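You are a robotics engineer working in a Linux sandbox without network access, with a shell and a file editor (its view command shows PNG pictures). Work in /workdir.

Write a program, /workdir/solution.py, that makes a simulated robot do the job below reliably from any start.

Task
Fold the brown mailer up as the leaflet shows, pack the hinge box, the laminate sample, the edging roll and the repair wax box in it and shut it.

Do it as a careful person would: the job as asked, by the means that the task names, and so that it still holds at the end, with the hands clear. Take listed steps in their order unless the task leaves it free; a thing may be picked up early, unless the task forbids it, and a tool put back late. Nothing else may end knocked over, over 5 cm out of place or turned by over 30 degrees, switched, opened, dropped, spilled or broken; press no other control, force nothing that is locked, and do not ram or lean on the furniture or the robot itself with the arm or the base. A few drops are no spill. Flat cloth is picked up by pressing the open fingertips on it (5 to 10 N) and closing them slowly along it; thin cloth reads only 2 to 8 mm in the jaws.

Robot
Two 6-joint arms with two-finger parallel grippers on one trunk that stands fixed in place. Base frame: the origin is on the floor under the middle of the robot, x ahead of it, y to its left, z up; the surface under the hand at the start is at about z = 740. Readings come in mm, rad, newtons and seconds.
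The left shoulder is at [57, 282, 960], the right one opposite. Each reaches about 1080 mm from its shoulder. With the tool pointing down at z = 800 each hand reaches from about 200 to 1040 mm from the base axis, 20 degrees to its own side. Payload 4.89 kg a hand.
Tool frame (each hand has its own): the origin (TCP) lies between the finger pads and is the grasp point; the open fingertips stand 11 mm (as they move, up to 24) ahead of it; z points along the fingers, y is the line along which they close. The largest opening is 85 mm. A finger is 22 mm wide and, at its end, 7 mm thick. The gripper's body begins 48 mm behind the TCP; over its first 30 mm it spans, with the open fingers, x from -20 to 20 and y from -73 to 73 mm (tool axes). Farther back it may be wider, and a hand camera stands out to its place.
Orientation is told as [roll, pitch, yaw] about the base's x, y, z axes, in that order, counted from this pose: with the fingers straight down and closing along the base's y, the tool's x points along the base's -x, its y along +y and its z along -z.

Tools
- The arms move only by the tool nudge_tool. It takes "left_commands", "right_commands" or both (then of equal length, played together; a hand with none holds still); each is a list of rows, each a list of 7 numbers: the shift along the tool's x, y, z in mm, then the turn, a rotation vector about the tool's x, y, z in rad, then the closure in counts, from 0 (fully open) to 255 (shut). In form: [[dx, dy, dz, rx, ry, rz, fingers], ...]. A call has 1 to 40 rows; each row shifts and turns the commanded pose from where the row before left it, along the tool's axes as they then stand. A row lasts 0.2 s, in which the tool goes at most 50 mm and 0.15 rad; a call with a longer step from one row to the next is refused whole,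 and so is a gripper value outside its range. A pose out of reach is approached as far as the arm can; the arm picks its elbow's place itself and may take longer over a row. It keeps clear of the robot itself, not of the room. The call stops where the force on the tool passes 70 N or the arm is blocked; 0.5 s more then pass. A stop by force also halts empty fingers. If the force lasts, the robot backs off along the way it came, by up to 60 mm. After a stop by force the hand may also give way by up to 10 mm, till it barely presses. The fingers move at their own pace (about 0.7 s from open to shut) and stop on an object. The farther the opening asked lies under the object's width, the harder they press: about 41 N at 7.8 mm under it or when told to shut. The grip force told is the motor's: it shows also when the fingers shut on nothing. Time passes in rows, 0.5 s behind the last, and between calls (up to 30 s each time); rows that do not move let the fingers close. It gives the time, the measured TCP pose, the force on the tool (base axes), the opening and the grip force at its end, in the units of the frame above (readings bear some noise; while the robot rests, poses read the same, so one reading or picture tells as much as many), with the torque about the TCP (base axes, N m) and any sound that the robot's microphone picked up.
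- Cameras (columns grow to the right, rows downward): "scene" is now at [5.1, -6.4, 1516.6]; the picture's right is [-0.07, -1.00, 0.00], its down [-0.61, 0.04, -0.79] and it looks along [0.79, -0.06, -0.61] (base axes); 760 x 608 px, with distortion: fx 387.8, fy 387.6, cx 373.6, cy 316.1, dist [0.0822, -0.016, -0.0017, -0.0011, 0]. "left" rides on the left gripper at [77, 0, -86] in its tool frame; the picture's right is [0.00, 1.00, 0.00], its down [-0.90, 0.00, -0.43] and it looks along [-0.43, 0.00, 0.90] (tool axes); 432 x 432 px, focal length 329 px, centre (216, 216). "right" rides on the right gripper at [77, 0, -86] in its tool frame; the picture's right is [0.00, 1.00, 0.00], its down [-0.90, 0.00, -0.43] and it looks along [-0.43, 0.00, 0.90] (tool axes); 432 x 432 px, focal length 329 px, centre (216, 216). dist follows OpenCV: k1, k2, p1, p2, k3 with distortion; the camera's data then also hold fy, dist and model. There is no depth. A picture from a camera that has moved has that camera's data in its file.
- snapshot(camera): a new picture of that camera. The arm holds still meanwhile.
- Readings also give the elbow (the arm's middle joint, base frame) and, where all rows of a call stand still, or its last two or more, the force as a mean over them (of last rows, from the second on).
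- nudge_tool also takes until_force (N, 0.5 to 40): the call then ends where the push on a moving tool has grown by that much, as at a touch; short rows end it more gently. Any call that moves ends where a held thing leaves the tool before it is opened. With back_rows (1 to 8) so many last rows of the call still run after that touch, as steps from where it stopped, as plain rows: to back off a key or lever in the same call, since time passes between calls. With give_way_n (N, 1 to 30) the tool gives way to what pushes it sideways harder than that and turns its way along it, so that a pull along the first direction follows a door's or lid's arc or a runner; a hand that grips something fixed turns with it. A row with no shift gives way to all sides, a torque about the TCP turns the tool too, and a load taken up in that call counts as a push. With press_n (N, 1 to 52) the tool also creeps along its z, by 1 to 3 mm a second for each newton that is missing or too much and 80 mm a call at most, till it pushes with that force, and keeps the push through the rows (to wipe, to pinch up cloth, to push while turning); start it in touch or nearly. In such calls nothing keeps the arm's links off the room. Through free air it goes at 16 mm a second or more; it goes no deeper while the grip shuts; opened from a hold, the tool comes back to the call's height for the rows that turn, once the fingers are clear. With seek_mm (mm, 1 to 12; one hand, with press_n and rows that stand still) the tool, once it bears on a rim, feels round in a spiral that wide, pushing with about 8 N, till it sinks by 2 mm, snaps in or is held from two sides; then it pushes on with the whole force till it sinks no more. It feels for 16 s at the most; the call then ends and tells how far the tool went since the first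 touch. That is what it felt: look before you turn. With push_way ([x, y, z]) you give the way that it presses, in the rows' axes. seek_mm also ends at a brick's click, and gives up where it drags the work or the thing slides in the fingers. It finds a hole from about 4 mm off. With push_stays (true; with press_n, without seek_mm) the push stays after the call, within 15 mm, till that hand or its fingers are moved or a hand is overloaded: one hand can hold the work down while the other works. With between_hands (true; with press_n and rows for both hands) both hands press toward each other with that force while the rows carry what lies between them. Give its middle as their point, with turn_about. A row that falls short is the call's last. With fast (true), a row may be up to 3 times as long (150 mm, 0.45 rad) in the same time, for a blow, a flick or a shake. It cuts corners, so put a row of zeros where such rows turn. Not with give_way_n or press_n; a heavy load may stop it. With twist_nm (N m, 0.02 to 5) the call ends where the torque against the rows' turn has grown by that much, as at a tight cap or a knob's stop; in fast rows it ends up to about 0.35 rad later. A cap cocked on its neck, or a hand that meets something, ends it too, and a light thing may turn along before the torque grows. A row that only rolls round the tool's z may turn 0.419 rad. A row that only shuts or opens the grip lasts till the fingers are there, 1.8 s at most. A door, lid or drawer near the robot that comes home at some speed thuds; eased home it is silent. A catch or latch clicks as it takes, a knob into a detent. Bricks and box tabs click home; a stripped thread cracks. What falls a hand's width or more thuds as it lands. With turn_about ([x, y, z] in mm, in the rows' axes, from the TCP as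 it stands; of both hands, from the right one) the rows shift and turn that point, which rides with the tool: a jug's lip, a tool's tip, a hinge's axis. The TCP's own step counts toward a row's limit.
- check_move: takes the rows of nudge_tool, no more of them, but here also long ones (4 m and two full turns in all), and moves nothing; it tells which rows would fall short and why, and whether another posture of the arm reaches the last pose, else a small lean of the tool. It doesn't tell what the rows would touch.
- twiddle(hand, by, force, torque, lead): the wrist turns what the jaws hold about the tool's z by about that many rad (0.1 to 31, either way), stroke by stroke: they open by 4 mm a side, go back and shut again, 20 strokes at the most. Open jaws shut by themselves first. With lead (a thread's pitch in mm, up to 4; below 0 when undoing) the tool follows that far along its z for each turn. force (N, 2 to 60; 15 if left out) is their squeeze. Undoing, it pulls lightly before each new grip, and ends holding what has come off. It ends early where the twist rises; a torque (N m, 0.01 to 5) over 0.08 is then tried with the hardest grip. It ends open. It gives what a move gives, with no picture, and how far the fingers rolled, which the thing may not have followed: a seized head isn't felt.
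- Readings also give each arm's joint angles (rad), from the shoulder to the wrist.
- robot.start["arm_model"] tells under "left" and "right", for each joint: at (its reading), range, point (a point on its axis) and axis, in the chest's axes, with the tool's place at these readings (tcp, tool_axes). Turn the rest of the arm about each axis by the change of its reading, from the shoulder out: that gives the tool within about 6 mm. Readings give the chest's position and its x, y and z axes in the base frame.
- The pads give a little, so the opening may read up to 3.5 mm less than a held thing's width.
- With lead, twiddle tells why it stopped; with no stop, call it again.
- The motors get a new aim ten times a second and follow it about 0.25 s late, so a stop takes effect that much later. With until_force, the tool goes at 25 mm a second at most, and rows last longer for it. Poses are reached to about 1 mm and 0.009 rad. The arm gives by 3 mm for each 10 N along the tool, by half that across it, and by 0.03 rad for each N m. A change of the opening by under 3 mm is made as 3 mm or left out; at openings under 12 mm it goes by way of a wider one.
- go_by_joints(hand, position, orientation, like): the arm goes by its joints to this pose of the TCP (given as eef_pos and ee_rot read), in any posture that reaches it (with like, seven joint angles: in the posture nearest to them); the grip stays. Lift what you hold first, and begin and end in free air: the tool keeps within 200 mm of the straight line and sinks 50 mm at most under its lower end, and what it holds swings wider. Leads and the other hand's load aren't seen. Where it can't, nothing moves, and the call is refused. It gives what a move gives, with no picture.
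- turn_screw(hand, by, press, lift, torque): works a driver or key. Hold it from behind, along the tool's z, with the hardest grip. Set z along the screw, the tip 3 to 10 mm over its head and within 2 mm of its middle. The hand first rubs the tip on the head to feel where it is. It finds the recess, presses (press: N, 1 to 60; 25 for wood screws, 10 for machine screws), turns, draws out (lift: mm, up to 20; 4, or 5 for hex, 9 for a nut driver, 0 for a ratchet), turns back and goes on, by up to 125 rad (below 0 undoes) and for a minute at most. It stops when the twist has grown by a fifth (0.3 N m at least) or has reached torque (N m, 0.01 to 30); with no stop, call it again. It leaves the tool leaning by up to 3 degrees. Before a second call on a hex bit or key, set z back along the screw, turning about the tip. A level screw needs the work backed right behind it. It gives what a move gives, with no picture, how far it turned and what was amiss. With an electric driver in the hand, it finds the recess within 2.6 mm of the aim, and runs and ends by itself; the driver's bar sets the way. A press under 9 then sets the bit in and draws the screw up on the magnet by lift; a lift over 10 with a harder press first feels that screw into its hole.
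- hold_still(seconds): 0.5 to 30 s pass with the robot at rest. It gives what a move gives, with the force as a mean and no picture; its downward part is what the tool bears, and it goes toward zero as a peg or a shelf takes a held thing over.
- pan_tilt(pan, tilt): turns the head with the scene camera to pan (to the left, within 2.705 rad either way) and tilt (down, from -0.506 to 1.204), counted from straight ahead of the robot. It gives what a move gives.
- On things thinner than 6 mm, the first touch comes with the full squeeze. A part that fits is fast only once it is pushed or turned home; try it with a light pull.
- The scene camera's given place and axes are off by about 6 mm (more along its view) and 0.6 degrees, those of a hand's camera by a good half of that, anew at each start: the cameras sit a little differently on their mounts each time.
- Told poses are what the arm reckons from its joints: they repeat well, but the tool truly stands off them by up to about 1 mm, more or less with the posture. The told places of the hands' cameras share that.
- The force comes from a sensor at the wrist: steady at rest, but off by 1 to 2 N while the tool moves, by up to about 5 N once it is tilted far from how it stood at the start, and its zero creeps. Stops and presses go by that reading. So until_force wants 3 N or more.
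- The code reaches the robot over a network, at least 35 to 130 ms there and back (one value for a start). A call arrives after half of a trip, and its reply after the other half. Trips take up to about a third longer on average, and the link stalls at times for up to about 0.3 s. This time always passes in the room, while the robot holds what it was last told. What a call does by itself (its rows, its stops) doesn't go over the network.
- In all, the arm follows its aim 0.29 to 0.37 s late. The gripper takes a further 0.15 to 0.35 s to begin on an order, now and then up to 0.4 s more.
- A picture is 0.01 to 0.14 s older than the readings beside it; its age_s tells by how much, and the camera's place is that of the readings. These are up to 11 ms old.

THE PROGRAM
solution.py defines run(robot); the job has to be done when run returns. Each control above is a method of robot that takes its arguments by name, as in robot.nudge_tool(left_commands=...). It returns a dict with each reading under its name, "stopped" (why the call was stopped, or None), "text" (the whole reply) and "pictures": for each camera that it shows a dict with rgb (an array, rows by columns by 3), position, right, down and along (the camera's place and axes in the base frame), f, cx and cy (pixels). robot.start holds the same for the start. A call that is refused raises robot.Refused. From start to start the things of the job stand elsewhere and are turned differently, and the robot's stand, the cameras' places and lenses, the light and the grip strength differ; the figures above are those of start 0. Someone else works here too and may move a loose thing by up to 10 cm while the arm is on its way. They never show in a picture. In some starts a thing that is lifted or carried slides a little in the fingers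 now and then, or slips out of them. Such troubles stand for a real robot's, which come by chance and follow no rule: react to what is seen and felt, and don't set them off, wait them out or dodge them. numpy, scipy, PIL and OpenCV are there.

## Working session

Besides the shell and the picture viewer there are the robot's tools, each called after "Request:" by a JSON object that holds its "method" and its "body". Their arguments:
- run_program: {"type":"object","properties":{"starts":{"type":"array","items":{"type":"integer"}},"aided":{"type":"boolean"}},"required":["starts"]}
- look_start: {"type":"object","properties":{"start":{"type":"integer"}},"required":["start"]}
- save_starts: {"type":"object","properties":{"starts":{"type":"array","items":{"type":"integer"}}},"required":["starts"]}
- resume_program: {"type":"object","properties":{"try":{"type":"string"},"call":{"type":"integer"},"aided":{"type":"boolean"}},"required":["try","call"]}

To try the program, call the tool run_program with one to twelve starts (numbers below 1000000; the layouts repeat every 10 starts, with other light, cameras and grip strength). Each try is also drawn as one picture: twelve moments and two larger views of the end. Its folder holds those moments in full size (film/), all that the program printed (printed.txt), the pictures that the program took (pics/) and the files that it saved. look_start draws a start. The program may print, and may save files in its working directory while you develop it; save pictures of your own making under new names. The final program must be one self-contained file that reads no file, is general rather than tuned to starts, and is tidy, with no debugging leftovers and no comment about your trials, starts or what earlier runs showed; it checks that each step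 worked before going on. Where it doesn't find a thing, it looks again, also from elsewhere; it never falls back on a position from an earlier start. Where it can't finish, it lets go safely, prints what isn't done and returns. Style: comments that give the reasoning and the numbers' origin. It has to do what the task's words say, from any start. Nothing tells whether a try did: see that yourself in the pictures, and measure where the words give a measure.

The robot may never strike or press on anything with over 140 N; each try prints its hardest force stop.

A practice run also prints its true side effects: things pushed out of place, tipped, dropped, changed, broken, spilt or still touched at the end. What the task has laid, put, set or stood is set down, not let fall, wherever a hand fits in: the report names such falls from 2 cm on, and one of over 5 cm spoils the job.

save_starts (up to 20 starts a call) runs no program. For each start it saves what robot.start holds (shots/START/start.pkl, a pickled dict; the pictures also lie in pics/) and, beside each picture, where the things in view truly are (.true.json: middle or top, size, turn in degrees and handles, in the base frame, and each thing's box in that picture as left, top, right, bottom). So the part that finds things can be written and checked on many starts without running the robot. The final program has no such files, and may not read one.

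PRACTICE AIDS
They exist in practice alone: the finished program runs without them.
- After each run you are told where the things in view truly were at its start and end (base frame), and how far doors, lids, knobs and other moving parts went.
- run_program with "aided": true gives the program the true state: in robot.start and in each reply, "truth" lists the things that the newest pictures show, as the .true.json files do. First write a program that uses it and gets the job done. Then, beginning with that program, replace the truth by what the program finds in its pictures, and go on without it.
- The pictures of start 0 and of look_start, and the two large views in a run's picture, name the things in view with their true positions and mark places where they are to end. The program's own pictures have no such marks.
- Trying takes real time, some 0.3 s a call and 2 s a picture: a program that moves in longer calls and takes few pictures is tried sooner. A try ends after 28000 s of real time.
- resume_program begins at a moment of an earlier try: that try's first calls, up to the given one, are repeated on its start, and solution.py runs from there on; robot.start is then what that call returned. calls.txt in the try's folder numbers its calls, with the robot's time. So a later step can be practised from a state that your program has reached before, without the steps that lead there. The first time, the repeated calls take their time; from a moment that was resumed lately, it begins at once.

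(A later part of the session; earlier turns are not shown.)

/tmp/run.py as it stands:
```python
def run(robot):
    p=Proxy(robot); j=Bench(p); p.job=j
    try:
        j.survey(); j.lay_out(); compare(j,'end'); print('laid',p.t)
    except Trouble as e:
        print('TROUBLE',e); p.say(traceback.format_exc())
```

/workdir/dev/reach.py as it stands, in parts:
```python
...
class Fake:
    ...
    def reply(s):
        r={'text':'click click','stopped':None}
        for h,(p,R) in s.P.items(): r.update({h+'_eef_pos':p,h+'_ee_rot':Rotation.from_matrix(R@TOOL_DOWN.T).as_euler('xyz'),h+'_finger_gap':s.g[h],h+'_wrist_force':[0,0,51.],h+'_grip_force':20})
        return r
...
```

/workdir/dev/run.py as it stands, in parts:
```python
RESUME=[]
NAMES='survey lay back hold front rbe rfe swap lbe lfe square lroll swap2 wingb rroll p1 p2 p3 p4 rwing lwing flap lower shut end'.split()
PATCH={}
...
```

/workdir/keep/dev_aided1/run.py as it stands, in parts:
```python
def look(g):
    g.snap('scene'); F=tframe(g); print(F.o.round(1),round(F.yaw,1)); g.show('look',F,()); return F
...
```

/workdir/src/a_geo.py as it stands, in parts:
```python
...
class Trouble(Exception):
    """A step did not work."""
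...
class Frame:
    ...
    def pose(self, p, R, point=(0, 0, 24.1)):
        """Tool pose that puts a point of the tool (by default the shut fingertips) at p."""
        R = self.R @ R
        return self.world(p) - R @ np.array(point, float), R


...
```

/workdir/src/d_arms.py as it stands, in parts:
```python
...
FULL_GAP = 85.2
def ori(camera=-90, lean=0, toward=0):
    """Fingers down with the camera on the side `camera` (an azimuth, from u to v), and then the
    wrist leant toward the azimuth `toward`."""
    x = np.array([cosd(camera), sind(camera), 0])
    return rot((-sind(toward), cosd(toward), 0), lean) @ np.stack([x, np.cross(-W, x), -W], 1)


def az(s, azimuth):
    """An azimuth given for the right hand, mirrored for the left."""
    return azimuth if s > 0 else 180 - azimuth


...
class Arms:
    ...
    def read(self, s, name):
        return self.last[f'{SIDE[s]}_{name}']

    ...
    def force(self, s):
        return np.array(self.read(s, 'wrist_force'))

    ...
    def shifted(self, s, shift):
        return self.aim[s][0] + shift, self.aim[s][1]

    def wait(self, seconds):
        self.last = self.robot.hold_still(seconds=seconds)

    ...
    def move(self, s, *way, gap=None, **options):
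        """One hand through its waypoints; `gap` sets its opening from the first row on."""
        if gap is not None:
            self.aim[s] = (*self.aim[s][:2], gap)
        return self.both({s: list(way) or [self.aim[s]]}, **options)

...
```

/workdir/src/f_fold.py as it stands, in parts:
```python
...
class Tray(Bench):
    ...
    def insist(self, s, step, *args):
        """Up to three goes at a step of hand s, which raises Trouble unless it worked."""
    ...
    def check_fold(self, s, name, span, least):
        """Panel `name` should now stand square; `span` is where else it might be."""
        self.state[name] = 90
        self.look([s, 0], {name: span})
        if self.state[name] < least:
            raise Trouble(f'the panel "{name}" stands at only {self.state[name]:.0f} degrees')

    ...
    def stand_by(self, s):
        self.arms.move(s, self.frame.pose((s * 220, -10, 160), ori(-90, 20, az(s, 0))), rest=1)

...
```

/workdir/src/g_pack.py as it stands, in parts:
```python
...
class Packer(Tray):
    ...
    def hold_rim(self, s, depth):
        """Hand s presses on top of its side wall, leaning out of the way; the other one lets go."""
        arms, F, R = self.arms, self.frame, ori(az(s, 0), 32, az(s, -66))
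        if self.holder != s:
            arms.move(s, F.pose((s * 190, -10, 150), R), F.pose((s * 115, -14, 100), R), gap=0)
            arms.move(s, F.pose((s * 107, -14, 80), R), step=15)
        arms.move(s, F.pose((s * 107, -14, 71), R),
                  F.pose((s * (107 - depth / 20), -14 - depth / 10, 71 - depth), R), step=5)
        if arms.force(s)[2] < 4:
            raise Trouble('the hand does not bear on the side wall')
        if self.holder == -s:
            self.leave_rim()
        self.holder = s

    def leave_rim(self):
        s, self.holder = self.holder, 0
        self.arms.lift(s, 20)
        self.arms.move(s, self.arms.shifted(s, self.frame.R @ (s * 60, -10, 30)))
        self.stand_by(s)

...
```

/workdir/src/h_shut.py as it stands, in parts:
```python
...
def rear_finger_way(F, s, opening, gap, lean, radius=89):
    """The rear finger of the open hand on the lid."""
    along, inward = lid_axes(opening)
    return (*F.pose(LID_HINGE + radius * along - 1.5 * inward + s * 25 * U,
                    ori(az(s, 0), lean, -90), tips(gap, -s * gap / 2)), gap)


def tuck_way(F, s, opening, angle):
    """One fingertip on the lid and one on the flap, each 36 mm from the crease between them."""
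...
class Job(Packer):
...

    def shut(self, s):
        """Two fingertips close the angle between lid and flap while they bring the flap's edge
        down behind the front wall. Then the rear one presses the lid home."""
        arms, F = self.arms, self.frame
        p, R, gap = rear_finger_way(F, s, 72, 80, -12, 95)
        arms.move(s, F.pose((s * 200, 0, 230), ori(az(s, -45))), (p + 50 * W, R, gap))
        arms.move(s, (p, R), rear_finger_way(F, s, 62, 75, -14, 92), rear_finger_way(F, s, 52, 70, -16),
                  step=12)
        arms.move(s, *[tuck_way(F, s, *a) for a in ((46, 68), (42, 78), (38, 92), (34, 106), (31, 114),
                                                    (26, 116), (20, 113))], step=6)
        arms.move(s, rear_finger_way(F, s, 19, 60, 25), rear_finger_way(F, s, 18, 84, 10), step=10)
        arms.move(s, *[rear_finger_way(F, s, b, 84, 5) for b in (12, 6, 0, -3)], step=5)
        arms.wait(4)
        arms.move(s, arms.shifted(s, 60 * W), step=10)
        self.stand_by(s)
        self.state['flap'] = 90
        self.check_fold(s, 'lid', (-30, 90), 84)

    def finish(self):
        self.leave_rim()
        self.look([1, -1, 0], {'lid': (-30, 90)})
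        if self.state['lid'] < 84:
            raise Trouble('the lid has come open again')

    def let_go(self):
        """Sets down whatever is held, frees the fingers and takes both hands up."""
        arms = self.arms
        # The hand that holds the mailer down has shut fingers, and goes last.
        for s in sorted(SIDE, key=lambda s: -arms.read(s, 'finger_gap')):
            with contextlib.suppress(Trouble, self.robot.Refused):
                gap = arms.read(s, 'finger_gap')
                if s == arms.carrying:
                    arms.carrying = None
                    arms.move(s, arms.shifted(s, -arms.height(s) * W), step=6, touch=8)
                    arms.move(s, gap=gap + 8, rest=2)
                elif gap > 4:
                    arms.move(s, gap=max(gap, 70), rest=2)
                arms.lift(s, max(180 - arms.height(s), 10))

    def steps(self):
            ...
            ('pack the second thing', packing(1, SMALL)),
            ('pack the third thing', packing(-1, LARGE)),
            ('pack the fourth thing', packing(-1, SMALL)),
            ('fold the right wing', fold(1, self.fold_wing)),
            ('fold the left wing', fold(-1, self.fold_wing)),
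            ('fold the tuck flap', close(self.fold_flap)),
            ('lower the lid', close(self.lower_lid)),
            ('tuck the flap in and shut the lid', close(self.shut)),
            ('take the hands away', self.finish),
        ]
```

View /tmp/s.png

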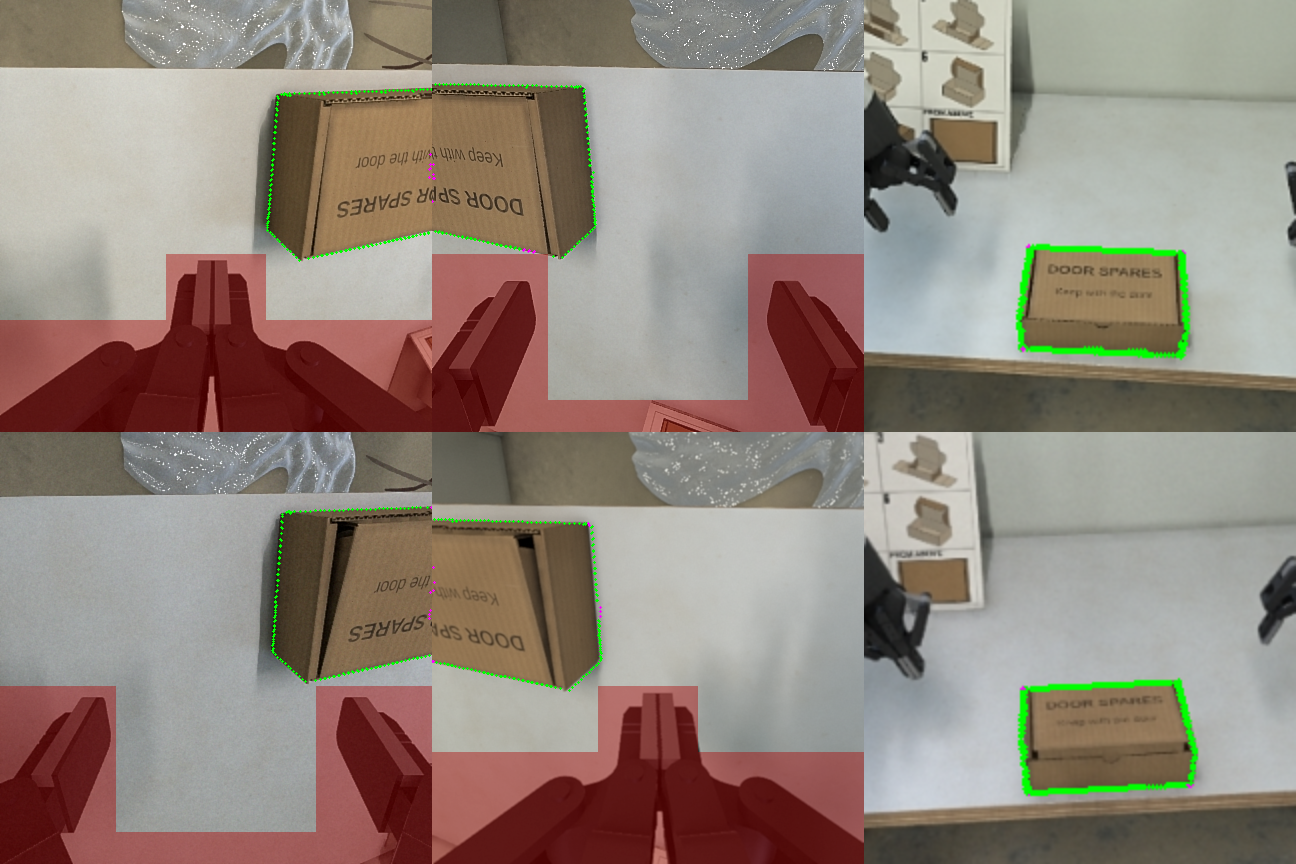

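```bash
cd /workdir && python3 - <<'EOF'
p='/workdir/src/h_shut.py'; t=open(p).read()
a=t.index('    def shut(self, s):'); b=t.index('    def let_go')
t=t[:a]+'''    def shut(self, s):
        """Two fingertips close the angle between lid and flap while they bring the flap's edge
        down behind the front wall. Then the rear one presses the lid home."""
        if not self.holder:
            self.hold_rim(-s, 22)
        arms, F = self.arms, self.frame
        p, R, gap = rear_finger_way(F, s, 72, 80, -12, 95)
        arms.move(s, F.pose((s * 200, 0, 230), ori(az(s, -45))), (p + 50 * W, R, gap))
        arms.move(s, (p, R), rear_finger_way(F, s, 62, 75, -14, 92), rear_finger_way(F, s, 52, 70, -16),
                  step=12)
        arms.move(s, *[tuck_way(F, s, *a) for a in ((46, 68), (42, 78), (38, 92), (34, 106), (31, 114),
                                                    (26, 116), (20, 113))], step=6)
        arms.move(s, rear_finger_way(F, s, 19, 60, 25), rear_finger_way(F, s, 18, 84, 10), step=10)
        # The lid sinks between the side walls, right beside the holding fingers: they leave first.
        self.leave_rim()
        arms.move(s, *[rear_finger_way(F, s, b, 84, 5) for b in (12, 6, 0, -3)], step=5)
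        arms.wait(4)
        blocked = arms.force(s)[2] > 12
        arms.move(s, arms.shifted(s, 60 * W), step=10)
        # Only from low at the side does a lid that stands ajar change the mailer's outline.
        arms.move(s, (*F.pose((s * 170, 0, 150), ori(az(s, 0), 45, az(s, 0))), FULL_GAP), rest=1)
        self.state['flap'] = 90
        self.check_fold(s, 'lid', (-30, 90), 86)
        if blocked:
            raise Trouble('the lid met something')
        self.stand_by(s)

'''+t[b:]
t=t.replace("            ('take the hands away', self.finish),\n","")
open(p,'w').write(t)
p='/workdir/src/g_pack.py'; t=open(p).read()
t=t.replace("F.pose((s * 107, -14, 80), R)","F.pose((s * 110, -14, 80), R)").replace("F.pose((s * 107, -14, 71), R)","F.pose((s * 110, -14, 70), R)").replace("s * (107 - depth / 20), -14 - depth / 10, 71 - depth","s * (110 - depth / 20), -14 - depth / 10, 70 - depth")
t=t.replace('''        """Hand s presses on top of its side wall, leaning out of the way; the other one lets go."""''','''        """Hand s presses on the outer edge of its side wall, leaning out of the wing's way; the
        other one lets go."""''')
open(p,'w').write(t)
EOF
sed -i "s/lower shut end'/lower shut'/" dev/run.py
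cat > dev/resume.py <<'EOF'
RESUME=[('053_start3','shut'),('053_start3','end')]
NAMES.append('end')
def endcheck(j):
    s=1; F=j.frame; j.leave_rim()
    for s in (1,-1):
        j.arms.move(s,(*F.pose((s*170,0,150),ori(az(s,0),45,az(s,0))),FULL_GAP),rest=1)
        j.state.update(flap=90,lid=90); j.look([s,0],{'lid':(-30,90)}); print(j.state['lid'],j.state['back']); j.stand_by(s)
    j.insist(1,j.shut)
PATCH={('053_start3','end'):endcheck}
EOF
./mk; cat final_run.py; sed -i 's/if .away. in n: j.state\[.lid.\]=90/pass/' dev/reach.py; python3 dev/reach.py 2>&1 | tail -5
```

```text
def run(robot):
    job = Job(robot)
    steps = job.steps()
    for done, (_, step) in enumerate(steps):
        try:
            step()
        except (Trouble, robot.Refused) as trouble:
            job.let_go()
            print(f'Stopped: {trouble}. Not done:', '; '.join(name for name, _ in steps[done:]))
            return
    print('The mailer is folded, packed and shut.')
    ~^^
  File "<string>", line 1692, in <lambda>
  File "<string>", line 1079, in insist
  File "<string>", line 1662, in shut
Trouble: the lid met something
```

Request:
{"method": "resume_program", "body": {"try": "053_start3", "call": 403, "aided": true}}

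```text
start 3: the program ran to its end; ended at 804 s after 30 calls; force stops 0; side effects: none; picture: runs/054_start3/film.png
truly, at the start (base frame, mm): brown mailer middle [749.0, -76.0, 741.0], turned -103.0 degrees; hinge box middle [742.0, 239.0, 749.0], turned -61.0 degrees; brown mailer inside top [753.0, -77.0, 743.0], turned -103.0 degrees; laminate sample middle [735.0, -385.0, 749.0], turned -33.0 degrees; edging roll middle [958.0, -440.0, 749.0], turned 101.0 degrees; repair wax box middle [966.0, 193.0, 748.0], turned 21.0 degrees; brown mailer left front ear middle [687.0, 71.0, 741.0], turned to -0.0 degrees (shut 90.0, open 0.0); brown mailer left inner wall middle [796.0, 122.0, 741.0], turned to 0.0 degrees (shut 90.0, open 0.0); brown mailer left wall top middle [788.0, 89.0, 741.0], turned to 0.0 degrees (shut 90.0, open 0.0); brown mailer right front ear middle [627.0, -180.0, 741.0], turned to -0.0 degrees (shut 90.0, open 0.0); brown mailer left outer wall middle [780.0, 55.0, 741.0], turned to 0.0 degrees (shut 90.0, open 0.0); brown mailer right inner wall middle [702.0, -275.0, 741.0], turned to 0.0 degrees (shut 90.0, open 0.0); brown mailer right wall top middle [710.0, -242.0, 741.0], turned to 0.0 degrees (shut 90.0, open 0.0); brown mailer right outer wall middle [718.0, -208.0, 741.0], turned to 0.0 degrees (shut 90.0, open 0.0); brown mailer left back ear middle [871.0, 27.0, 741.0], turned to 0.0 degrees (shut 90.0, open 0.0); brown mailer front wall middle [656.0, -54.0, 741.0], turned to 0.0 degrees (shut 90.0, open 0.0)
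truly, at the end (base frame, mm): brown mailer left wall top middle [703.0, 23.0, 804.0], turned to 91.6 degrees (shut 90.0, open 0.0); brown mailer right wall top middle [705.0, -178.0, 804.0], turned to 91.8 degrees (shut 90.0, open 0.0); brown mailer left outer wall middle [703.0, 26.0, 773.0], turned to 89.6 degrees (shut 90.0, open 0.0); brown mailer right outer wall middle [705.0, -181.0, 773.0], turned to 89.6 degrees (shut 90.0, open 0.0); brown mailer left lid wing middle [703.0, 14.0, 779.0], turned to 91.9 degrees (shut 90.0, open 0.0); brown mailer left inner wall middle [703.0, 19.0, 773.0], turned to 87.8 degrees (shut 90.0, open 0.0); brown mailer right lid wing middle [705.0, -168.0, 779.0], turned to 93.2 degrees (shut 90.0, open 0.0); brown mailer right inner wall middle [705.0, -174.0, 773.0], turned to 87.6 degrees (shut 90.0, open 0.0); brown mailer lid middle [704.0, -77.0, 802.0], turned to 91.3 degrees (shut 90.0, open 0.0); brown mailer tuck flap middle [642.0, -78.0, 772.0], turned to 88.3 degrees (shut 90.0, open 0.0); brown mailer front wall middle [639.0, -78.0, 773.0], turned to 89.5 degrees (shut 90.0, open 0.0); brown mailer back wall middle [767.0, -77.0, 773.0], turned to 90.9 degrees (shut 90.0, open 0.0)
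truly, parts that move: brown mailer left front ear turns from 90 (shut) to 0 (open) degrees: -0 at the start, -78.9 to 158.9 on the way, 89.6 at the end; brown mailer left inner wall turns from 90 (shut) to 0 (open) degrees: 0 at the start, 0 to 110.9 on the way, 87.8 at the end; brown mailer left wall top turns from 90 (shut) to 0 (open) degrees: 0 at the start, 0 to 93.4 on the way, 91.6 at the end; brown mailer right front ear turns from 90 (shut) to 0 (open) degrees: -0 at the start, -77.2 to 159.1 on the way, 89.6 at the end; brown mailer left outer wall turns from 90 (shut) to 0 (open) degrees: 0 at the start, 0 to 90.5 on the way, 89.6 at the end; brown mailer right inner wall turns from 90 (shut) to 0 (open) degrees: 0 at the start, 0 to 109 on the way, 87.6 at the end; brown mailer right wall top turns from 90 (shut) to 0 (open) degrees: 0 at the start, 0 to 94.1 on the way, 91.8 at the end; brown mailer right outer wall turns from 90 (shut) to 0 (open) degrees: 0 at the start, 0 to 90.4 on the way, 89.6 at the end
resumed 053_start3 end
81.93686132703782 90.98545663345895
82.00570479278586 89.6664114138912
done 803.8
```

```bash
cd /workdir && sed -i "s/h+'_wrist_force':\[0,0,51.\]/h+'_wrist_force':[0,0,10.]/" dev/reach.py && python3 dev/reach.py 2>&1 | tail -3; echo "RESUME=[]" > dev/resume.py; ./mk; grep -h "## look" runs/053_start*/log.txt | grep -E "(low|row)=8[0-9]/8[5-9]" | grep -E "(lwt|rwt)=[0-9]/|(lwt|rwt)=-" | cut -c1-95
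```

```text
635 -125 {}
555 -125 {'roll_side:r': (np.float64(0.14), 2, [153, -127, 100])}
197 t=369 ## look [288] frame err [0.6, -0.8] -1.3 at [-2.9, 0.4] 1.9 bw=86/88 fw=90/91 liw=90/
189 t=339 ## look [196] frame err [1.0, -0.7] 0.6 at [-3.6, -5.3] 0.2 bw=90/90 fw=92/92 lfe=90/
224 t=403 ## look [203] frame err [0.4, 1.9] -0.3 at [-4.0, -6.1] 0.5 bw=87/88 fw=91/91 liw=90/
157 t=287 ## look [217] frame err [1.6, -0.5] 0.3 at [-3.7, -2.2] 0.0 bw=90/90 fw=91/92 lfe=90/
192 t=350 ## look [202] frame err [-0.1, -0.6] -0.2 at [-3.5, -1.4] -0.2 bw=86/88 fw=91/91 liw=
174 t=316 ## look [188] frame err [-0.6, -0.5] 0.2 at [-5.6, -4.7] 1.1 bw=91/90 fw=92/92 lfe=90
207 t=374 ## look [185] frame err [0.6, -1.9] -0.1 at [-4.4, -4.5] 0.8 bw=86/88 fw=92/91 liw=90
134 t=260 ## look [190] frame err [0.2, -1.2] 0.2 at [-1.8, -2.6] 1.7 bw=91/92 fw=92/92 lfe=90/
173 t=328 ## look [239] frame err [-0.4, -3.1] -0.1 at [-1.8, -2.6] 1.7 bw=85/88 fw=94/91 liw=9
233 t=399 ## look [245] frame err [0.7, 0.9] 0.3 at [-1.4, -7.5] 1.3 bw=90/89 fw=92/91 lfe=87/9
266 t=459 ## look [233] frame err [0.2, 1.4] 0.2 at [0.5, -7.2] 0.7 bw=86/88 fw=90/91 liw=90/87
```

Request:
{"method": "run_program", "body": {"starts": [20,21,22,23,24,25,26,27,28,29], "aided": true}}

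```text
start 20: the program ran to its end; ended at 320 s after 179 calls; force stops 0; side effects: none; picture: runs/055_start20/film.png
truly, at the start (base frame, mm): brown mailer middle [732.0, -31.0, 741.0], turned -113.0 degrees; hinge box middle [770.0, 417.0, 749.0], turned -20.0 degrees; brown mailer inside top [736.0, -32.0, 743.0], turned -113.0 degrees; laminate sample middle [858.0, -321.0, 749.0], turned 146.0 degrees; edging roll middle [678.0, -456.0, 749.0], turned -45.0 degrees; repair wax box middle [623.0, 159.0, 748.0], turned -150.0 degrees; brown mailer left front ear middle [696.0, 124.0, 741.0], turned to -0.0 degrees (shut 90.0, open 0.0); brown mailer left wall top middle [799.0, 125.0, 741.0], turned to 0.0 degrees (shut 90.0, open 0.0); brown mailer left inner wall middle [813.0, 157.0, 741.0], turned to 0.0 degrees (shut 90.0, open 0.0); brown mailer left outer wall middle [785.0, 93.0, 741.0], turned to 0.0 degrees (shut 90.0, open 0.0); brown mailer front wall middle [645.0, 7.0, 741.0], turned to 0.0 degrees (shut 90.0, open 0.0); brown mailer left back ear middle [869.0, 50.0, 741.0], turned to 0.0 degrees (shut 90.0, open 0.0); brown mailer right inner wall middle [651.0, -218.0, 741.0], turned to 0.0 degrees (shut 90.0, open 0.0); brown mailer right front ear middle [595.0, -112.0, 741.0], turned to -0.0 degrees (shut 90.0, open 0.0); brown mailer right wall top middle [665.0, -187.0, 741.0], turned to 0.0 degrees (shut 90.0, open 0.0); brown mailer right outer wall middle [679.0, -155.0, 741.0], turned to 0.0 degrees (shut 90.0, open 0.0)
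truly, at the end (base frame, mm): brown mailer middle [609.0, -25.0, 741.0], turned -90.0 degrees; brown mailer inside top [613.0, -25.0, 743.0], turned -90.0 degrees; laminate sample middle [858.0, -321.0, 749.0], turned 146.0 degrees; edging roll middle [678.0, -456.0, 749.0], turned -45.0 degrees; repair wax box middle [694.0, 281.0, 748.0], turned -150.0 degrees; brown mailer tuck flap middle [721.0, -24.0, 949.0], turned to -0.0 degrees (shut 90.0, open 0.0); brown mailer lid middle [692.0, -24.0, 864.0], turned to -19.8 degrees (shut 90.0, open 0.0); brown mailer left lid wing middle [691.0, 91.0, 865.0], turned to 1.4 degrees (shut 90.0, open 0.0); brown mailer right lid wing middle [681.0, -136.0, 869.0], turned to 33.0 degrees (shut 90.0, open 0.0); brown mailer left inner wall middle [609.0, 89.0, 809.0], turned to 68.6 degrees (shut 90.0, open 0.0); brown mailer left wall top middle [609.0, 118.0, 794.0], turned to 38.9 degrees (shut 90.0, open 0.0); brown mailer left front ear middle [574.0, 76.0, 771.0], turned to 88.2 degrees (shut 90.0, open 0.0); brown mailer left back ear middle [643.0, 76.0, 771.0], turned to 88.1 degrees (shut 90.0, open 0.0); brown mailer left outer wall middle [609.0, 98.0, 766.0], turned to 51.6 degrees (shut 90.0, open 0.0); brown mailer back wall middle [673.0, -24.0, 773.0], turned to 91.2 degrees (shut 90.0, open 0.0); brown mailer right back ear middle [645.0, -126.0, 771.0], turned to 86.4 degrees (shut 90.0, open 0.0)
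truly, parts that move: brown mailer left front ear turns from 90 (shut) to 0 (open) degrees: -0 at the start, -78.9 to 159.5 on the way, 88.2 at the end; brown mailer left wall top turns from 90 (shut) to 0 (open) degrees: 0 at the start, 0 to 70.5 on the way, 38.9 at the end; brown mailer left inner wall turns from 90 (shut) to 0 (open) degrees: 0 at the start, 0 to 115.7 on the way, 68.6 at the end; brown mailer left outer wall turns from 90 (shut) to 0 (open) degrees: 0 at the start, 0 to 90.3 on the way, 51.6 at the end; brown mailer front wall turns from 90 (shut) to 0 (open) degrees: 0 at the start, -2 to 161.8 on the way, 91.3 at the end; brown mailer left back ear turns from 90 (shut) to 0 (open) degrees: 0 at the start, -78.9 to 158.4 on the way, 88.1 at the end; brown mailer right inner wall turns from 90 (shut) to 0 (open) degrees: 0 at the start, 0 to 0 on the way, 0 at the end; brown mailer right front ear turns from 90 (shut) to 0 (open) degrees: -0 at the start, -77.2 to 158.9 on the way, 87.8 at the end
TROUBLE lroll the tabs of the left wall did not click home

start 21: the program ran to its end; ended at 362 s after 191 calls; force stops 0; side effects: none; picture: runs/055_start21/film.png
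truly, at the start (base frame, mm): brown mailer middle [753.0, -91.0, 741.0], turned -112.0 degrees; hinge box middle [892.0, 211.0, 749.0], turned 38.0 degrees; brown mailer inside top [757.0, -93.0, 743.0], turned -112.0 degrees; laminate sample middle [969.0, -405.0, 749.0], turned -93.0 degrees; edging roll middle [825.0, -462.0, 749.0], turned -170.0 degrees; repair wax box middle [750.0, 348.0, 748.0], turned 64.0 degrees; brown mailer right inner wall middle [678.0, -281.0, 741.0], turned to 0.0 degrees (shut 90.0, open 0.0); brown mailer right wall top middle [690.0, -249.0, 741.0], turned to 0.0 degrees (shut 90.0, open 0.0); brown mailer right outer wall middle [703.0, -217.0, 741.0], turned to 0.0 degrees (shut 90.0, open 0.0); brown mailer right front ear middle [618.0, -176.0, 741.0], turned to -0.0 degrees (shut 90.0, open 0.0); brown mailer right back ear middle [793.0, -246.0, 741.0], turned to 0.0 degrees (shut 90.0, open 0.0); brown mailer left front ear middle [714.0, 63.0, 741.0], turned to -0.0 degrees (shut 90.0, open 0.0); brown mailer right lid wing middle [888.0, -270.0, 741.0], turned to 0.0 degrees (shut 90.0, open 0.0); brown mailer front wall middle [665.0, -56.0, 741.0], turned to 0.0 degrees (shut 90.0, open 0.0); brown mailer back wall middle [842.0, -127.0, 741.0], turned to -0.0 degrees (shut 90.0, open 0.0); brown mailer left wall top middle [817.0, 66.0, 741.0], turned to 0.0 degrees (shut 90.0, open 0.0)
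truly, at the end (base frame, mm): brown mailer middle [661.0, -73.0, 741.0], turned -89.0 degrees; hinge box middle [742.0, 230.0, 749.0], turned 38.0 degrees; brown mailer inside top [665.0, -73.0, 743.0], turned -89.0 degrees; laminate sample middle [969.0, -405.0, 749.0], turned -93.0 degrees; edging roll middle [825.0, -462.0, 749.0], turned -170.0 degrees; repair wax box middle [750.0, 348.0, 748.0], turned 64.0 degrees; brown mailer lid middle [757.0, -72.0, 859.0], turned to -26.5 degrees (shut 90.0, open 0.0); brown mailer right inner wall middle [662.0, -242.0, 818.0], turned to 1.1 degrees (shut 90.0, open 0.0); brown mailer tuck flap middle [800.0, -72.0, 939.0], turned to -0.0 degrees (shut 90.0, open 0.0); brown mailer left lid wing middle [756.0, 43.0, 861.0], turned to 1.4 degrees (shut 90.0, open 0.0); brown mailer right lid wing middle [760.0, -188.0, 860.0], turned to -4.1 degrees (shut 90.0, open 0.0); brown mailer right wall top middle [662.0, -220.0, 791.0], turned to 1.0 degrees (shut 90.0, open 0.0); brown mailer left wall top middle [660.0, 27.0, 804.0], turned to 91.8 degrees (shut 90.0, open 0.0); brown mailer right front ear middle [627.0, -174.0, 771.0], turned to 88.4 degrees (shut 90.0, open 0.0); brown mailer right outer wall middle [662.0, -197.0, 765.0], turned to 48.4 degrees (shut 90.0, open 0.0); brown mailer back wall middle [726.0, -72.0, 773.0], turned to 87.8 degrees (shut 90.0, open 0.0)
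truly, parts that move: brown mailer right inner wall turns from 90 (shut) to 0 (open) degrees: 0 at the start, 0 to 4.6 on the way, 1.1 at the end; brown mailer right wall top turns from 90 (shut) to 0 (open) degrees: 0 at the start, 0 to 5.3 on the way, 1 at the end; brown mailer right outer wall turns from 90 (shut) to 0 (open) degrees: 0 at the start, 0 to 90.3 on the way, 48.4 at the end; brown mailer right front ear turns from 90 (shut) to 0 (open) degrees: -0 at the start, -77.3 to 159.8 on the way, 88.4 at the end; brown mailer right back ear turns from 90 (shut) to 0 (open) degrees: 0 at the start, -78.6 to 157.8 on the way, 87 at the end; brown mailer left front ear turns from 90 (shut) to 0 (open) degrees: -0 at the start, -78.9 to 159.2 on the way, 89.6 at the end; brown mailer right lid wing turns from 90 (shut) to 0 (open) degrees: 0 at the start, -17.2 to 54.7 on the way, -4.1 at the end; brown mailer front wall turns from 90 (shut) to 0 (open) degrees: 0 at the start, -2 to 161.7 on the way, 91.2 at the end
TROUBLE rroll the mailer does not look as it should

start 22: the program ran to its end; ended at 754 s after 423 calls; force stops 0; side effects: none; picture: runs/055_start22/film.png
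truly, at the start (base frame, mm): brown mailer middle [762.0, -21.0, 741.0], turned -123.0 degrees; hinge box middle [907.0, 308.0, 749.0], turned -68.0 degrees; brown mailer inside top [766.0, -23.0, 743.0], turned -123.0 degrees; laminate sample middle [806.0, -443.0, 749.0], turned -57.0 degrees; edging roll middle [721.0, -332.0, 749.0], turned -97.0 degrees; repair wax box middle [638.0, 191.0, 748.0], turned 31.0 degrees; brown mailer right inner wall middle [650.0, -191.0, 741.0], turned to 0.0 degrees (shut 90.0, open 0.0); brown mailer right wall top middle [669.0, -162.0, 741.0], turned to 0.0 degrees (shut 90.0, open 0.0); brown mailer right outer wall middle [688.0, -133.0, 741.0], turned to 0.0 degrees (shut 90.0, open 0.0); brown mailer right back ear middle [770.0, -180.0, 741.0], turned to 0.0 degrees (shut 90.0, open 0.0); brown mailer front wall middle [683.0, 32.0, 741.0], turned to 0.0 degrees (shut 90.0, open 0.0); brown mailer left front ear middle [754.0, 139.0, 741.0], turned to -0.0 degrees (shut 90.0, open 0.0); brown mailer right front ear middle [613.0, -76.0, 741.0], turned to -0.0 degrees (shut 90.0, open 0.0); brown mailer right lid wing middle [858.0, -222.0, 741.0], turned to 0.0 degrees (shut 90.0, open 0.0); brown mailer back wall middle [842.0, -73.0, 741.0], turned to -0.0 degrees (shut 90.0, open 0.0); brown mailer left outer wall middle [837.0, 92.0, 741.0], turned to 0.0 degrees (shut 90.0, open 0.0)
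truly, at the end (base frame, mm): brown mailer middle [656.0, -29.0, 741.0], turned -88.0 degrees; hinge box middle [690.0, 11.0, 752.0], turned -88.0 degrees; brown mailer inside top [660.0, -29.0, 743.0], turned -88.0 degrees; laminate sample middle [694.0, -76.0, 752.0], turned 92.0 degrees; edging roll middle [635.0, -64.0, 752.0], turned -96.0 degrees; repair wax box middle [635.0, 17.0, 751.0], turned 93.0 degrees; brown mailer left wall top middle [653.0, 71.0, 804.0], turned to 92.0 degrees (shut 90.0, open 0.0); brown mailer right wall top middle [660.0, -129.0, 804.0], turned to 91.6 degrees (shut 90.0, open 0.0); brown mailer left outer wall middle [653.0, 74.0, 773.0], turned to 89.6 degrees (shut 90.0, open 0.0); brown mailer right outer wall middle [660.0, -133.0, 773.0], turned to 89.6 degrees (shut 90.0, open 0.0); brown mailer left lid wing middle [654.0, 62.0, 779.0], turned to 91.8 degrees (shut 90.0, open 0.0); brown mailer left inner wall middle [653.0, 67.0, 773.0], turned to 87.3 degrees (shut 90.0, open 0.0); brown mailer right lid wing middle [659.0, -120.0, 779.0], turned to 92.0 degrees (shut 90.0, open 0.0); brown mailer right inner wall middle [659.0, -126.0, 773.0], turned to 87.7 degrees (shut 90.0, open 0.0); brown mailer lid middle [657.0, -29.0, 802.0], turned to 91.1 degrees (shut 90.0, open 0.0); brown mailer tuck flap middle [595.0, -31.0, 772.0], turned to 88.5 degrees (shut 90.0, open 0.0)
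truly, parts that move: brown mailer right inner wall turns from 90 (shut) to 0 (open) degrees: 0 at the start, 0 to 109.5 on the way, 87.7 at the end; brown mailer right wall top turns from 90 (shut) to 0 (open) degrees: 0 at the start, 0 to 94 on the way, 91.6 at the end; brown mailer right outer wall turns from 90 (shut) to 0 (open) degrees: 0 at the start, 0 to 90.5 on the way, 89.6 at the end; brown mailer right back ear turns from 90 (shut) to 0 (open) degrees: 0 at the start, -78.9 to 159.4 on the way, 89.6 at the end; brown mailer front wall turns from 90 (shut) to 0 (open) degrees: 0 at the start, -1.9 to 161.7 on the way, 89.3 at the end; brown mailer left front ear turns from 90 (shut) to 0 (open) degrees: -0 at the start, -78.9 to 159.7 on the way, 89.6 at the end; brown mailer right front ear turns from 90 (shut) to 0 (open) degrees: -0 at the start, -76.5 to 158.1 on the way, 89.6 at the end; brown mailer right lid wing turns from 90 (shut) to 0 (open) degrees: 0 at the start, -14.3 to 159.9 on the way, 92 at the end
done 754.1

start 23: the program ran to its end; ended at 772 s after 406 calls; force stops 0; side effects: none; picture: runs/055_start23/film.png
truly, at the start (base frame, mm): brown mailer middle [749.0, -76.0, 741.0], turned -103.0 degrees; hinge box middle [742.0, 239.0, 749.0], turned -61.0 degrees; brown mailer inside top [753.0, -77.0, 743.0], turned -103.0 degrees; laminate sample middle [735.0, -385.0, 749.0], turned -33.0 degrees; edging roll middle [958.0, -440.0, 749.0], turned 101.0 degrees; repair wax box middle [966.0, 193.0, 748.0], turned 21.0 degrees; brown mailer left front ear middle [687.0, 71.0, 741.0], turned to -0.0 degrees (shut 90.0, open 0.0); brown mailer left inner wall middle [796.0, 122.0, 741.0], turned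 to 0.0 degrees (shut 90.0, open 0.0); brown mailer left wall top middle [788.0, 89.0, 741.0], turned to 0.0 degrees (shut 90.0, open 0.0); brown mailer left outer wall middle [780.0, 55.0, 741.0], turned to 0.0 degrees (shut 90.0, open 0.0); brown mailer front wall middle [656.0, -54.0, 741.0], turned to 0.0 degrees (shut 90.0, open 0.0); brown mailer right front ear middle [627.0, -180.0, 741.0], turned to -0.0 degrees (shut 90.0, open 0.0); brown mailer left back ear middle [871.0, 27.0, 741.0], turned to 0.0 degrees (shut 90.0, open 0.0); brown mailer right inner wall middle [702.0, -275.0, 741.0], turned to 0.0 degrees (shut 90.0, open 0.0); brown mailer right wall top middle [710.0, -242.0, 741.0], turned to 0.0 degrees (shut 90.0, open 0.0); brown mailer right outer wall middle [718.0, -208.0, 741.0], turned to 0.0 degrees (shut 90.0, open 0.0)
truly, at the end (base frame, mm): brown mailer middle [704.0, -79.0, 741.0], turned -89.0 degrees; hinge box middle [741.0, -37.0, 752.0], turned -90.0 degrees; brown mailer inside top [708.0, -79.0, 743.0], turned -89.0 degrees; laminate sample middle [742.0, -128.0, 752.0], turned 90.0 degrees; edging roll middle [685.0, -115.0, 752.0], turned 102.0 degrees; repair wax box middle [687.0, -31.0, 751.0], turned 91.0 degrees; brown mailer left wall top middle [703.0, 21.0, 804.0], turned to 91.6 degrees (shut 90.0, open 0.0); brown mailer right wall top middle [706.0, -180.0, 804.0], turned to 92.7 degrees (shut 90.0, open 0.0); brown mailer left outer wall middle [703.0, 24.0, 773.0], turned to 89.6 degrees (shut 90.0, open 0.0); brown mailer right outer wall middle [706.0, -183.0, 773.0], turned to 89.6 degrees (shut 90.0, open 0.0); brown mailer left inner wall middle [703.0, 17.0, 773.0], turned to 87.8 degrees (shut 90.0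, open 0.0); brown mailer left lid wing middle [703.0, 11.0, 779.0], turned to 93.8 degrees (shut 90.0, open 0.0); brown mailer right lid wing middle [705.0, -170.0, 779.0], turned to 93.1 degrees (shut 90.0, open 0.0); brown mailer right inner wall middle [706.0, -176.0, 773.0], turned to 86.7 degrees (shut 90.0, open 0.0); brown mailer lid middle [705.0, -79.0, 802.0], turned to 90.9 degrees (shut 90.0, open 0.0); brown mailer tuck flap middle [643.0, -80.0, 772.0], turned to 88.7 degrees (shut 90.0, open 0.0)
truly, parts that move: brown mailer left front ear turns from 90 (shut) to 0 (open) degrees: -0 at the start, -78.9 to 159.2 on the way, 89.6 at the end; brown mailer left inner wall turns from 90 (shut) to 0 (open) degrees: 0 at the start, 0 to 111.7 on the way, 87.8 at the end; brown mailer left wall top turns from 90 (shut) to 0 (open) degrees: 0 at the start, 0 to 93.9 on the way, 91.6 at the end; brown mailer left outer wall turns from 90 (shut) to 0 (open) degrees: 0 at the start, 0 to 90.4 on the way, 89.6 at the end; brown mailer front wall turns from 90 (shut) to 0 (open) degrees: 0 at the start, -1.9 to 161.8 on the way, 89.2 at the end; brown mailer right front ear turns from 90 (shut) to 0 (open) degrees: -0 at the start, -77.1 to 158.6 on the way, 89.6 at the end; brown mailer left back ear turns from 90 (shut) to 0 (open) degrees: 0 at the start, -78.5 to 156.7 on the way, 89.6 at the end; brown mailer right inner wall turns from 90 (shut) to 0 (open) degrees: 0 at the start, 0 to 106.5 on the way, 86.7 at the end
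done 771.9

start 24: the program ran to its end; ended at 286 s after 159 calls; force stops 0; side effects: none; picture: runs/055_start24/film.png
truly, at the start (base frame, mm): brown mailer middle [745.0, 28.0, 741.0], turned -101.0 degrees; hinge box middle [750.0, 361.0, 749.0], turned -165.0 degrees; brown mailer inside top [749.0, 28.0, 743.0], turned -101.0 degrees; laminate sample middle [797.0, -330.0, 749.0], turned -84.0 degrees; edging roll middle [701.0, -380.0, 749.0], turned 41.0 degrees; repair wax box middle [930.0, 274.0, 748.0], turned 171.0 degrees; brown mailer left front ear middle [678.0, 173.0, 741.0], turned to -0.0 degrees (shut 90.0, open 0.0); brown mailer front wall middle [652.0, 47.0, 741.0], turned to 0.0 degrees (shut 90.0, open 0.0); brown mailer right inner wall middle [706.0, -172.0, 741.0], turned to 0.0 degrees (shut 90.0, open 0.0); brown mailer left outer wall middle [771.0, 161.0, 741.0], turned to 0.0 degrees (shut 90.0, open 0.0); brown mailer left wall top middle [778.0, 195.0, 741.0], turned to 0.0 degrees (shut 90.0, open 0.0); brown mailer right front ear middle [628.0, -80.0, 741.0], turned to -0.0 degrees (shut 90.0, open 0.0); brown mailer right wall top middle [713.0, -138.0, 741.0], turned to 0.0 degrees (shut 90.0, open 0.0); brown mailer left inner wall middle [784.0, 229.0, 741.0], turned to 0.0 degrees (shut 90.0, open 0.0); brown mailer right outer wall middle [719.0, -104.0, 741.0], turned to 0.0 degrees (shut 90.0, open 0.0); brown mailer left back ear middle [862.0, 137.0, 741.0], turned to 0.0 degrees (shut 90.0, open 0.0)
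truly, at the end (base frame, mm): brown mailer middle [663.0, 21.0, 741.0], turned -89.0 degrees; hinge box middle [750.0, 361.0, 749.0], turned -165.0 degrees; brown mailer inside top [667.0, 21.0, 743.0], turned -89.0 degrees; laminate sample middle [797.0, -330.0, 749.0], turned -84.0 degrees; edging roll middle [701.0, -380.0, 749.0], turned 41.0 degrees; repair wax box middle [866.0, 388.0, 748.0], turned 171.0 degrees; brown mailer tuck flap middle [782.0, 22.0, 947.0], turned to -0.0 degrees (shut 90.0, open 0.0); brown mailer lid middle [750.0, 22.0, 863.0], turned to -19.6 degrees (shut 90.0, open 0.0); brown mailer right lid wing middle [740.0, -90.0, 869.0], turned to 31.8 degrees (shut 90.0, open 0.0); brown mailer left inner wall middle [661.0, 191.0, 817.0], turned to 1.1 degrees (shut 90.0, open 0.0); brown mailer left lid wing middle [749.0, 137.0, 864.0], turned to 1.4 degrees (shut 90.0, open 0.0); brown mailer left wall top middle [661.0, 169.0, 791.0], turned to 0.9 degrees (shut 90.0, open 0.0); brown mailer left front ear middle [627.0, 121.0, 771.0], turned to 88.4 degrees (shut 90.0, open 0.0); brown mailer back wall middle [727.0, 22.0, 773.0], turned to 88.9 degrees (shut 90.0, open 0.0); brown mailer left outer wall middle [661.0, 145.0, 765.0], turned to 48.1 degrees (shut 90.0, open 0.0); brown mailer right back ear middle [700.0, -80.0, 772.0], turned to 86.6 degrees (shut 90.0, open 0.0)
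truly, parts that move: brown mailer left front ear turns from 90 (shut) to 0 (open) degrees: -0 at the start, -78.9 to 159.7 on the way, 88.4 at the end; brown mailer front wall turns from 90 (shut) to 0 (open) degrees: 0 at the start, -2 to 161.6 on the way, 92.1 at the end; brown mailer right inner wall turns from 90 (shut) to 0 (open) degrees: 0 at the start, 0 to 0 on the way, 0 at the end; brown mailer left outer wall turns from 90 (shut) to 0 (open) degrees: 0 at the start, 0 to 90.2 on the way, 48.1 at the end; brown mailer left wall top turns from 90 (shut) to 0 (open) degrees: 0 at the start, 0 to 5.3 on the way, 0.9 at the end; brown mailer right front ear turns from 90 (shut) to 0 (open) degrees: -0 at the start, -76.1 to 158.9 on the way, 87.5 at the end; brown mailer right wall top turns from 90 (shut) to 0 (open) degrees: 0 at the start, 0 to 0.1 on the way, 0.1 at the end; brown mailer left inner wall turns from 90 (shut) to 0 (open) degrees: 0 at the start, 0 to 4.7 on the way, 1.1 at the end
TROUBLE lroll the mailer does not look as it should

start 25: the program ran to its end; ended at 735 s after 417 calls; force stops 0; side effects: none; picture: runs/055_start25/film.png
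truly, at the start (base frame, mm): brown mailer middle [734.0, -28.0, 741.0], turned -91.0 degrees; hinge box middle [767.0, 327.0, 749.0], turned 34.0 degrees; brown mailer inside top [738.0, -28.0, 743.0], turned -91.0 degrees; laminate sample middle [781.0, -321.0, 749.0], turned -92.0 degrees; edging roll middle [647.0, -285.0, 749.0], turned 45.0 degrees; repair wax box middle [648.0, 302.0, 748.0], turned -20.0 degrees; brown mailer left front ear middle [641.0, 102.0, 741.0], turned to -0.0 degrees (shut 90.0, open 0.0); brown mailer left inner wall middle [736.0, 176.0, 741.0], turned to 0.0 degrees (shut 90.0, open 0.0); brown mailer left wall top middle [736.0, 142.0, 741.0], turned to 0.0 degrees (shut 90.0, open 0.0); brown mailer left outer wall middle [735.0, 107.0, 741.0], turned to 0.0 degrees (shut 90.0, open 0.0); brown mailer right front ear middle [638.0, -156.0, 741.0], turned to -0.0 degrees (shut 90.0, open 0.0); brown mailer front wall middle [638.0, -27.0, 741.0], turned to 0.0 degrees (shut 90.0, open 0.0); brown mailer left back ear middle [829.0, 99.0, 741.0], turned to 0.0 degrees (shut 90.0, open 0.0); brown mailer right wall top middle [732.0, -198.0, 741.0], turned to 0.0 degrees (shut 90.0, open 0.0); brown mailer right inner wall middle [731.0, -232.0, 741.0], turned to 0.0 degrees (shut 90.0, open 0.0); brown mailer right outer wall middle [732.0, -163.0, 741.0], turned to 0.0 degrees (shut 90.0, open 0.0)
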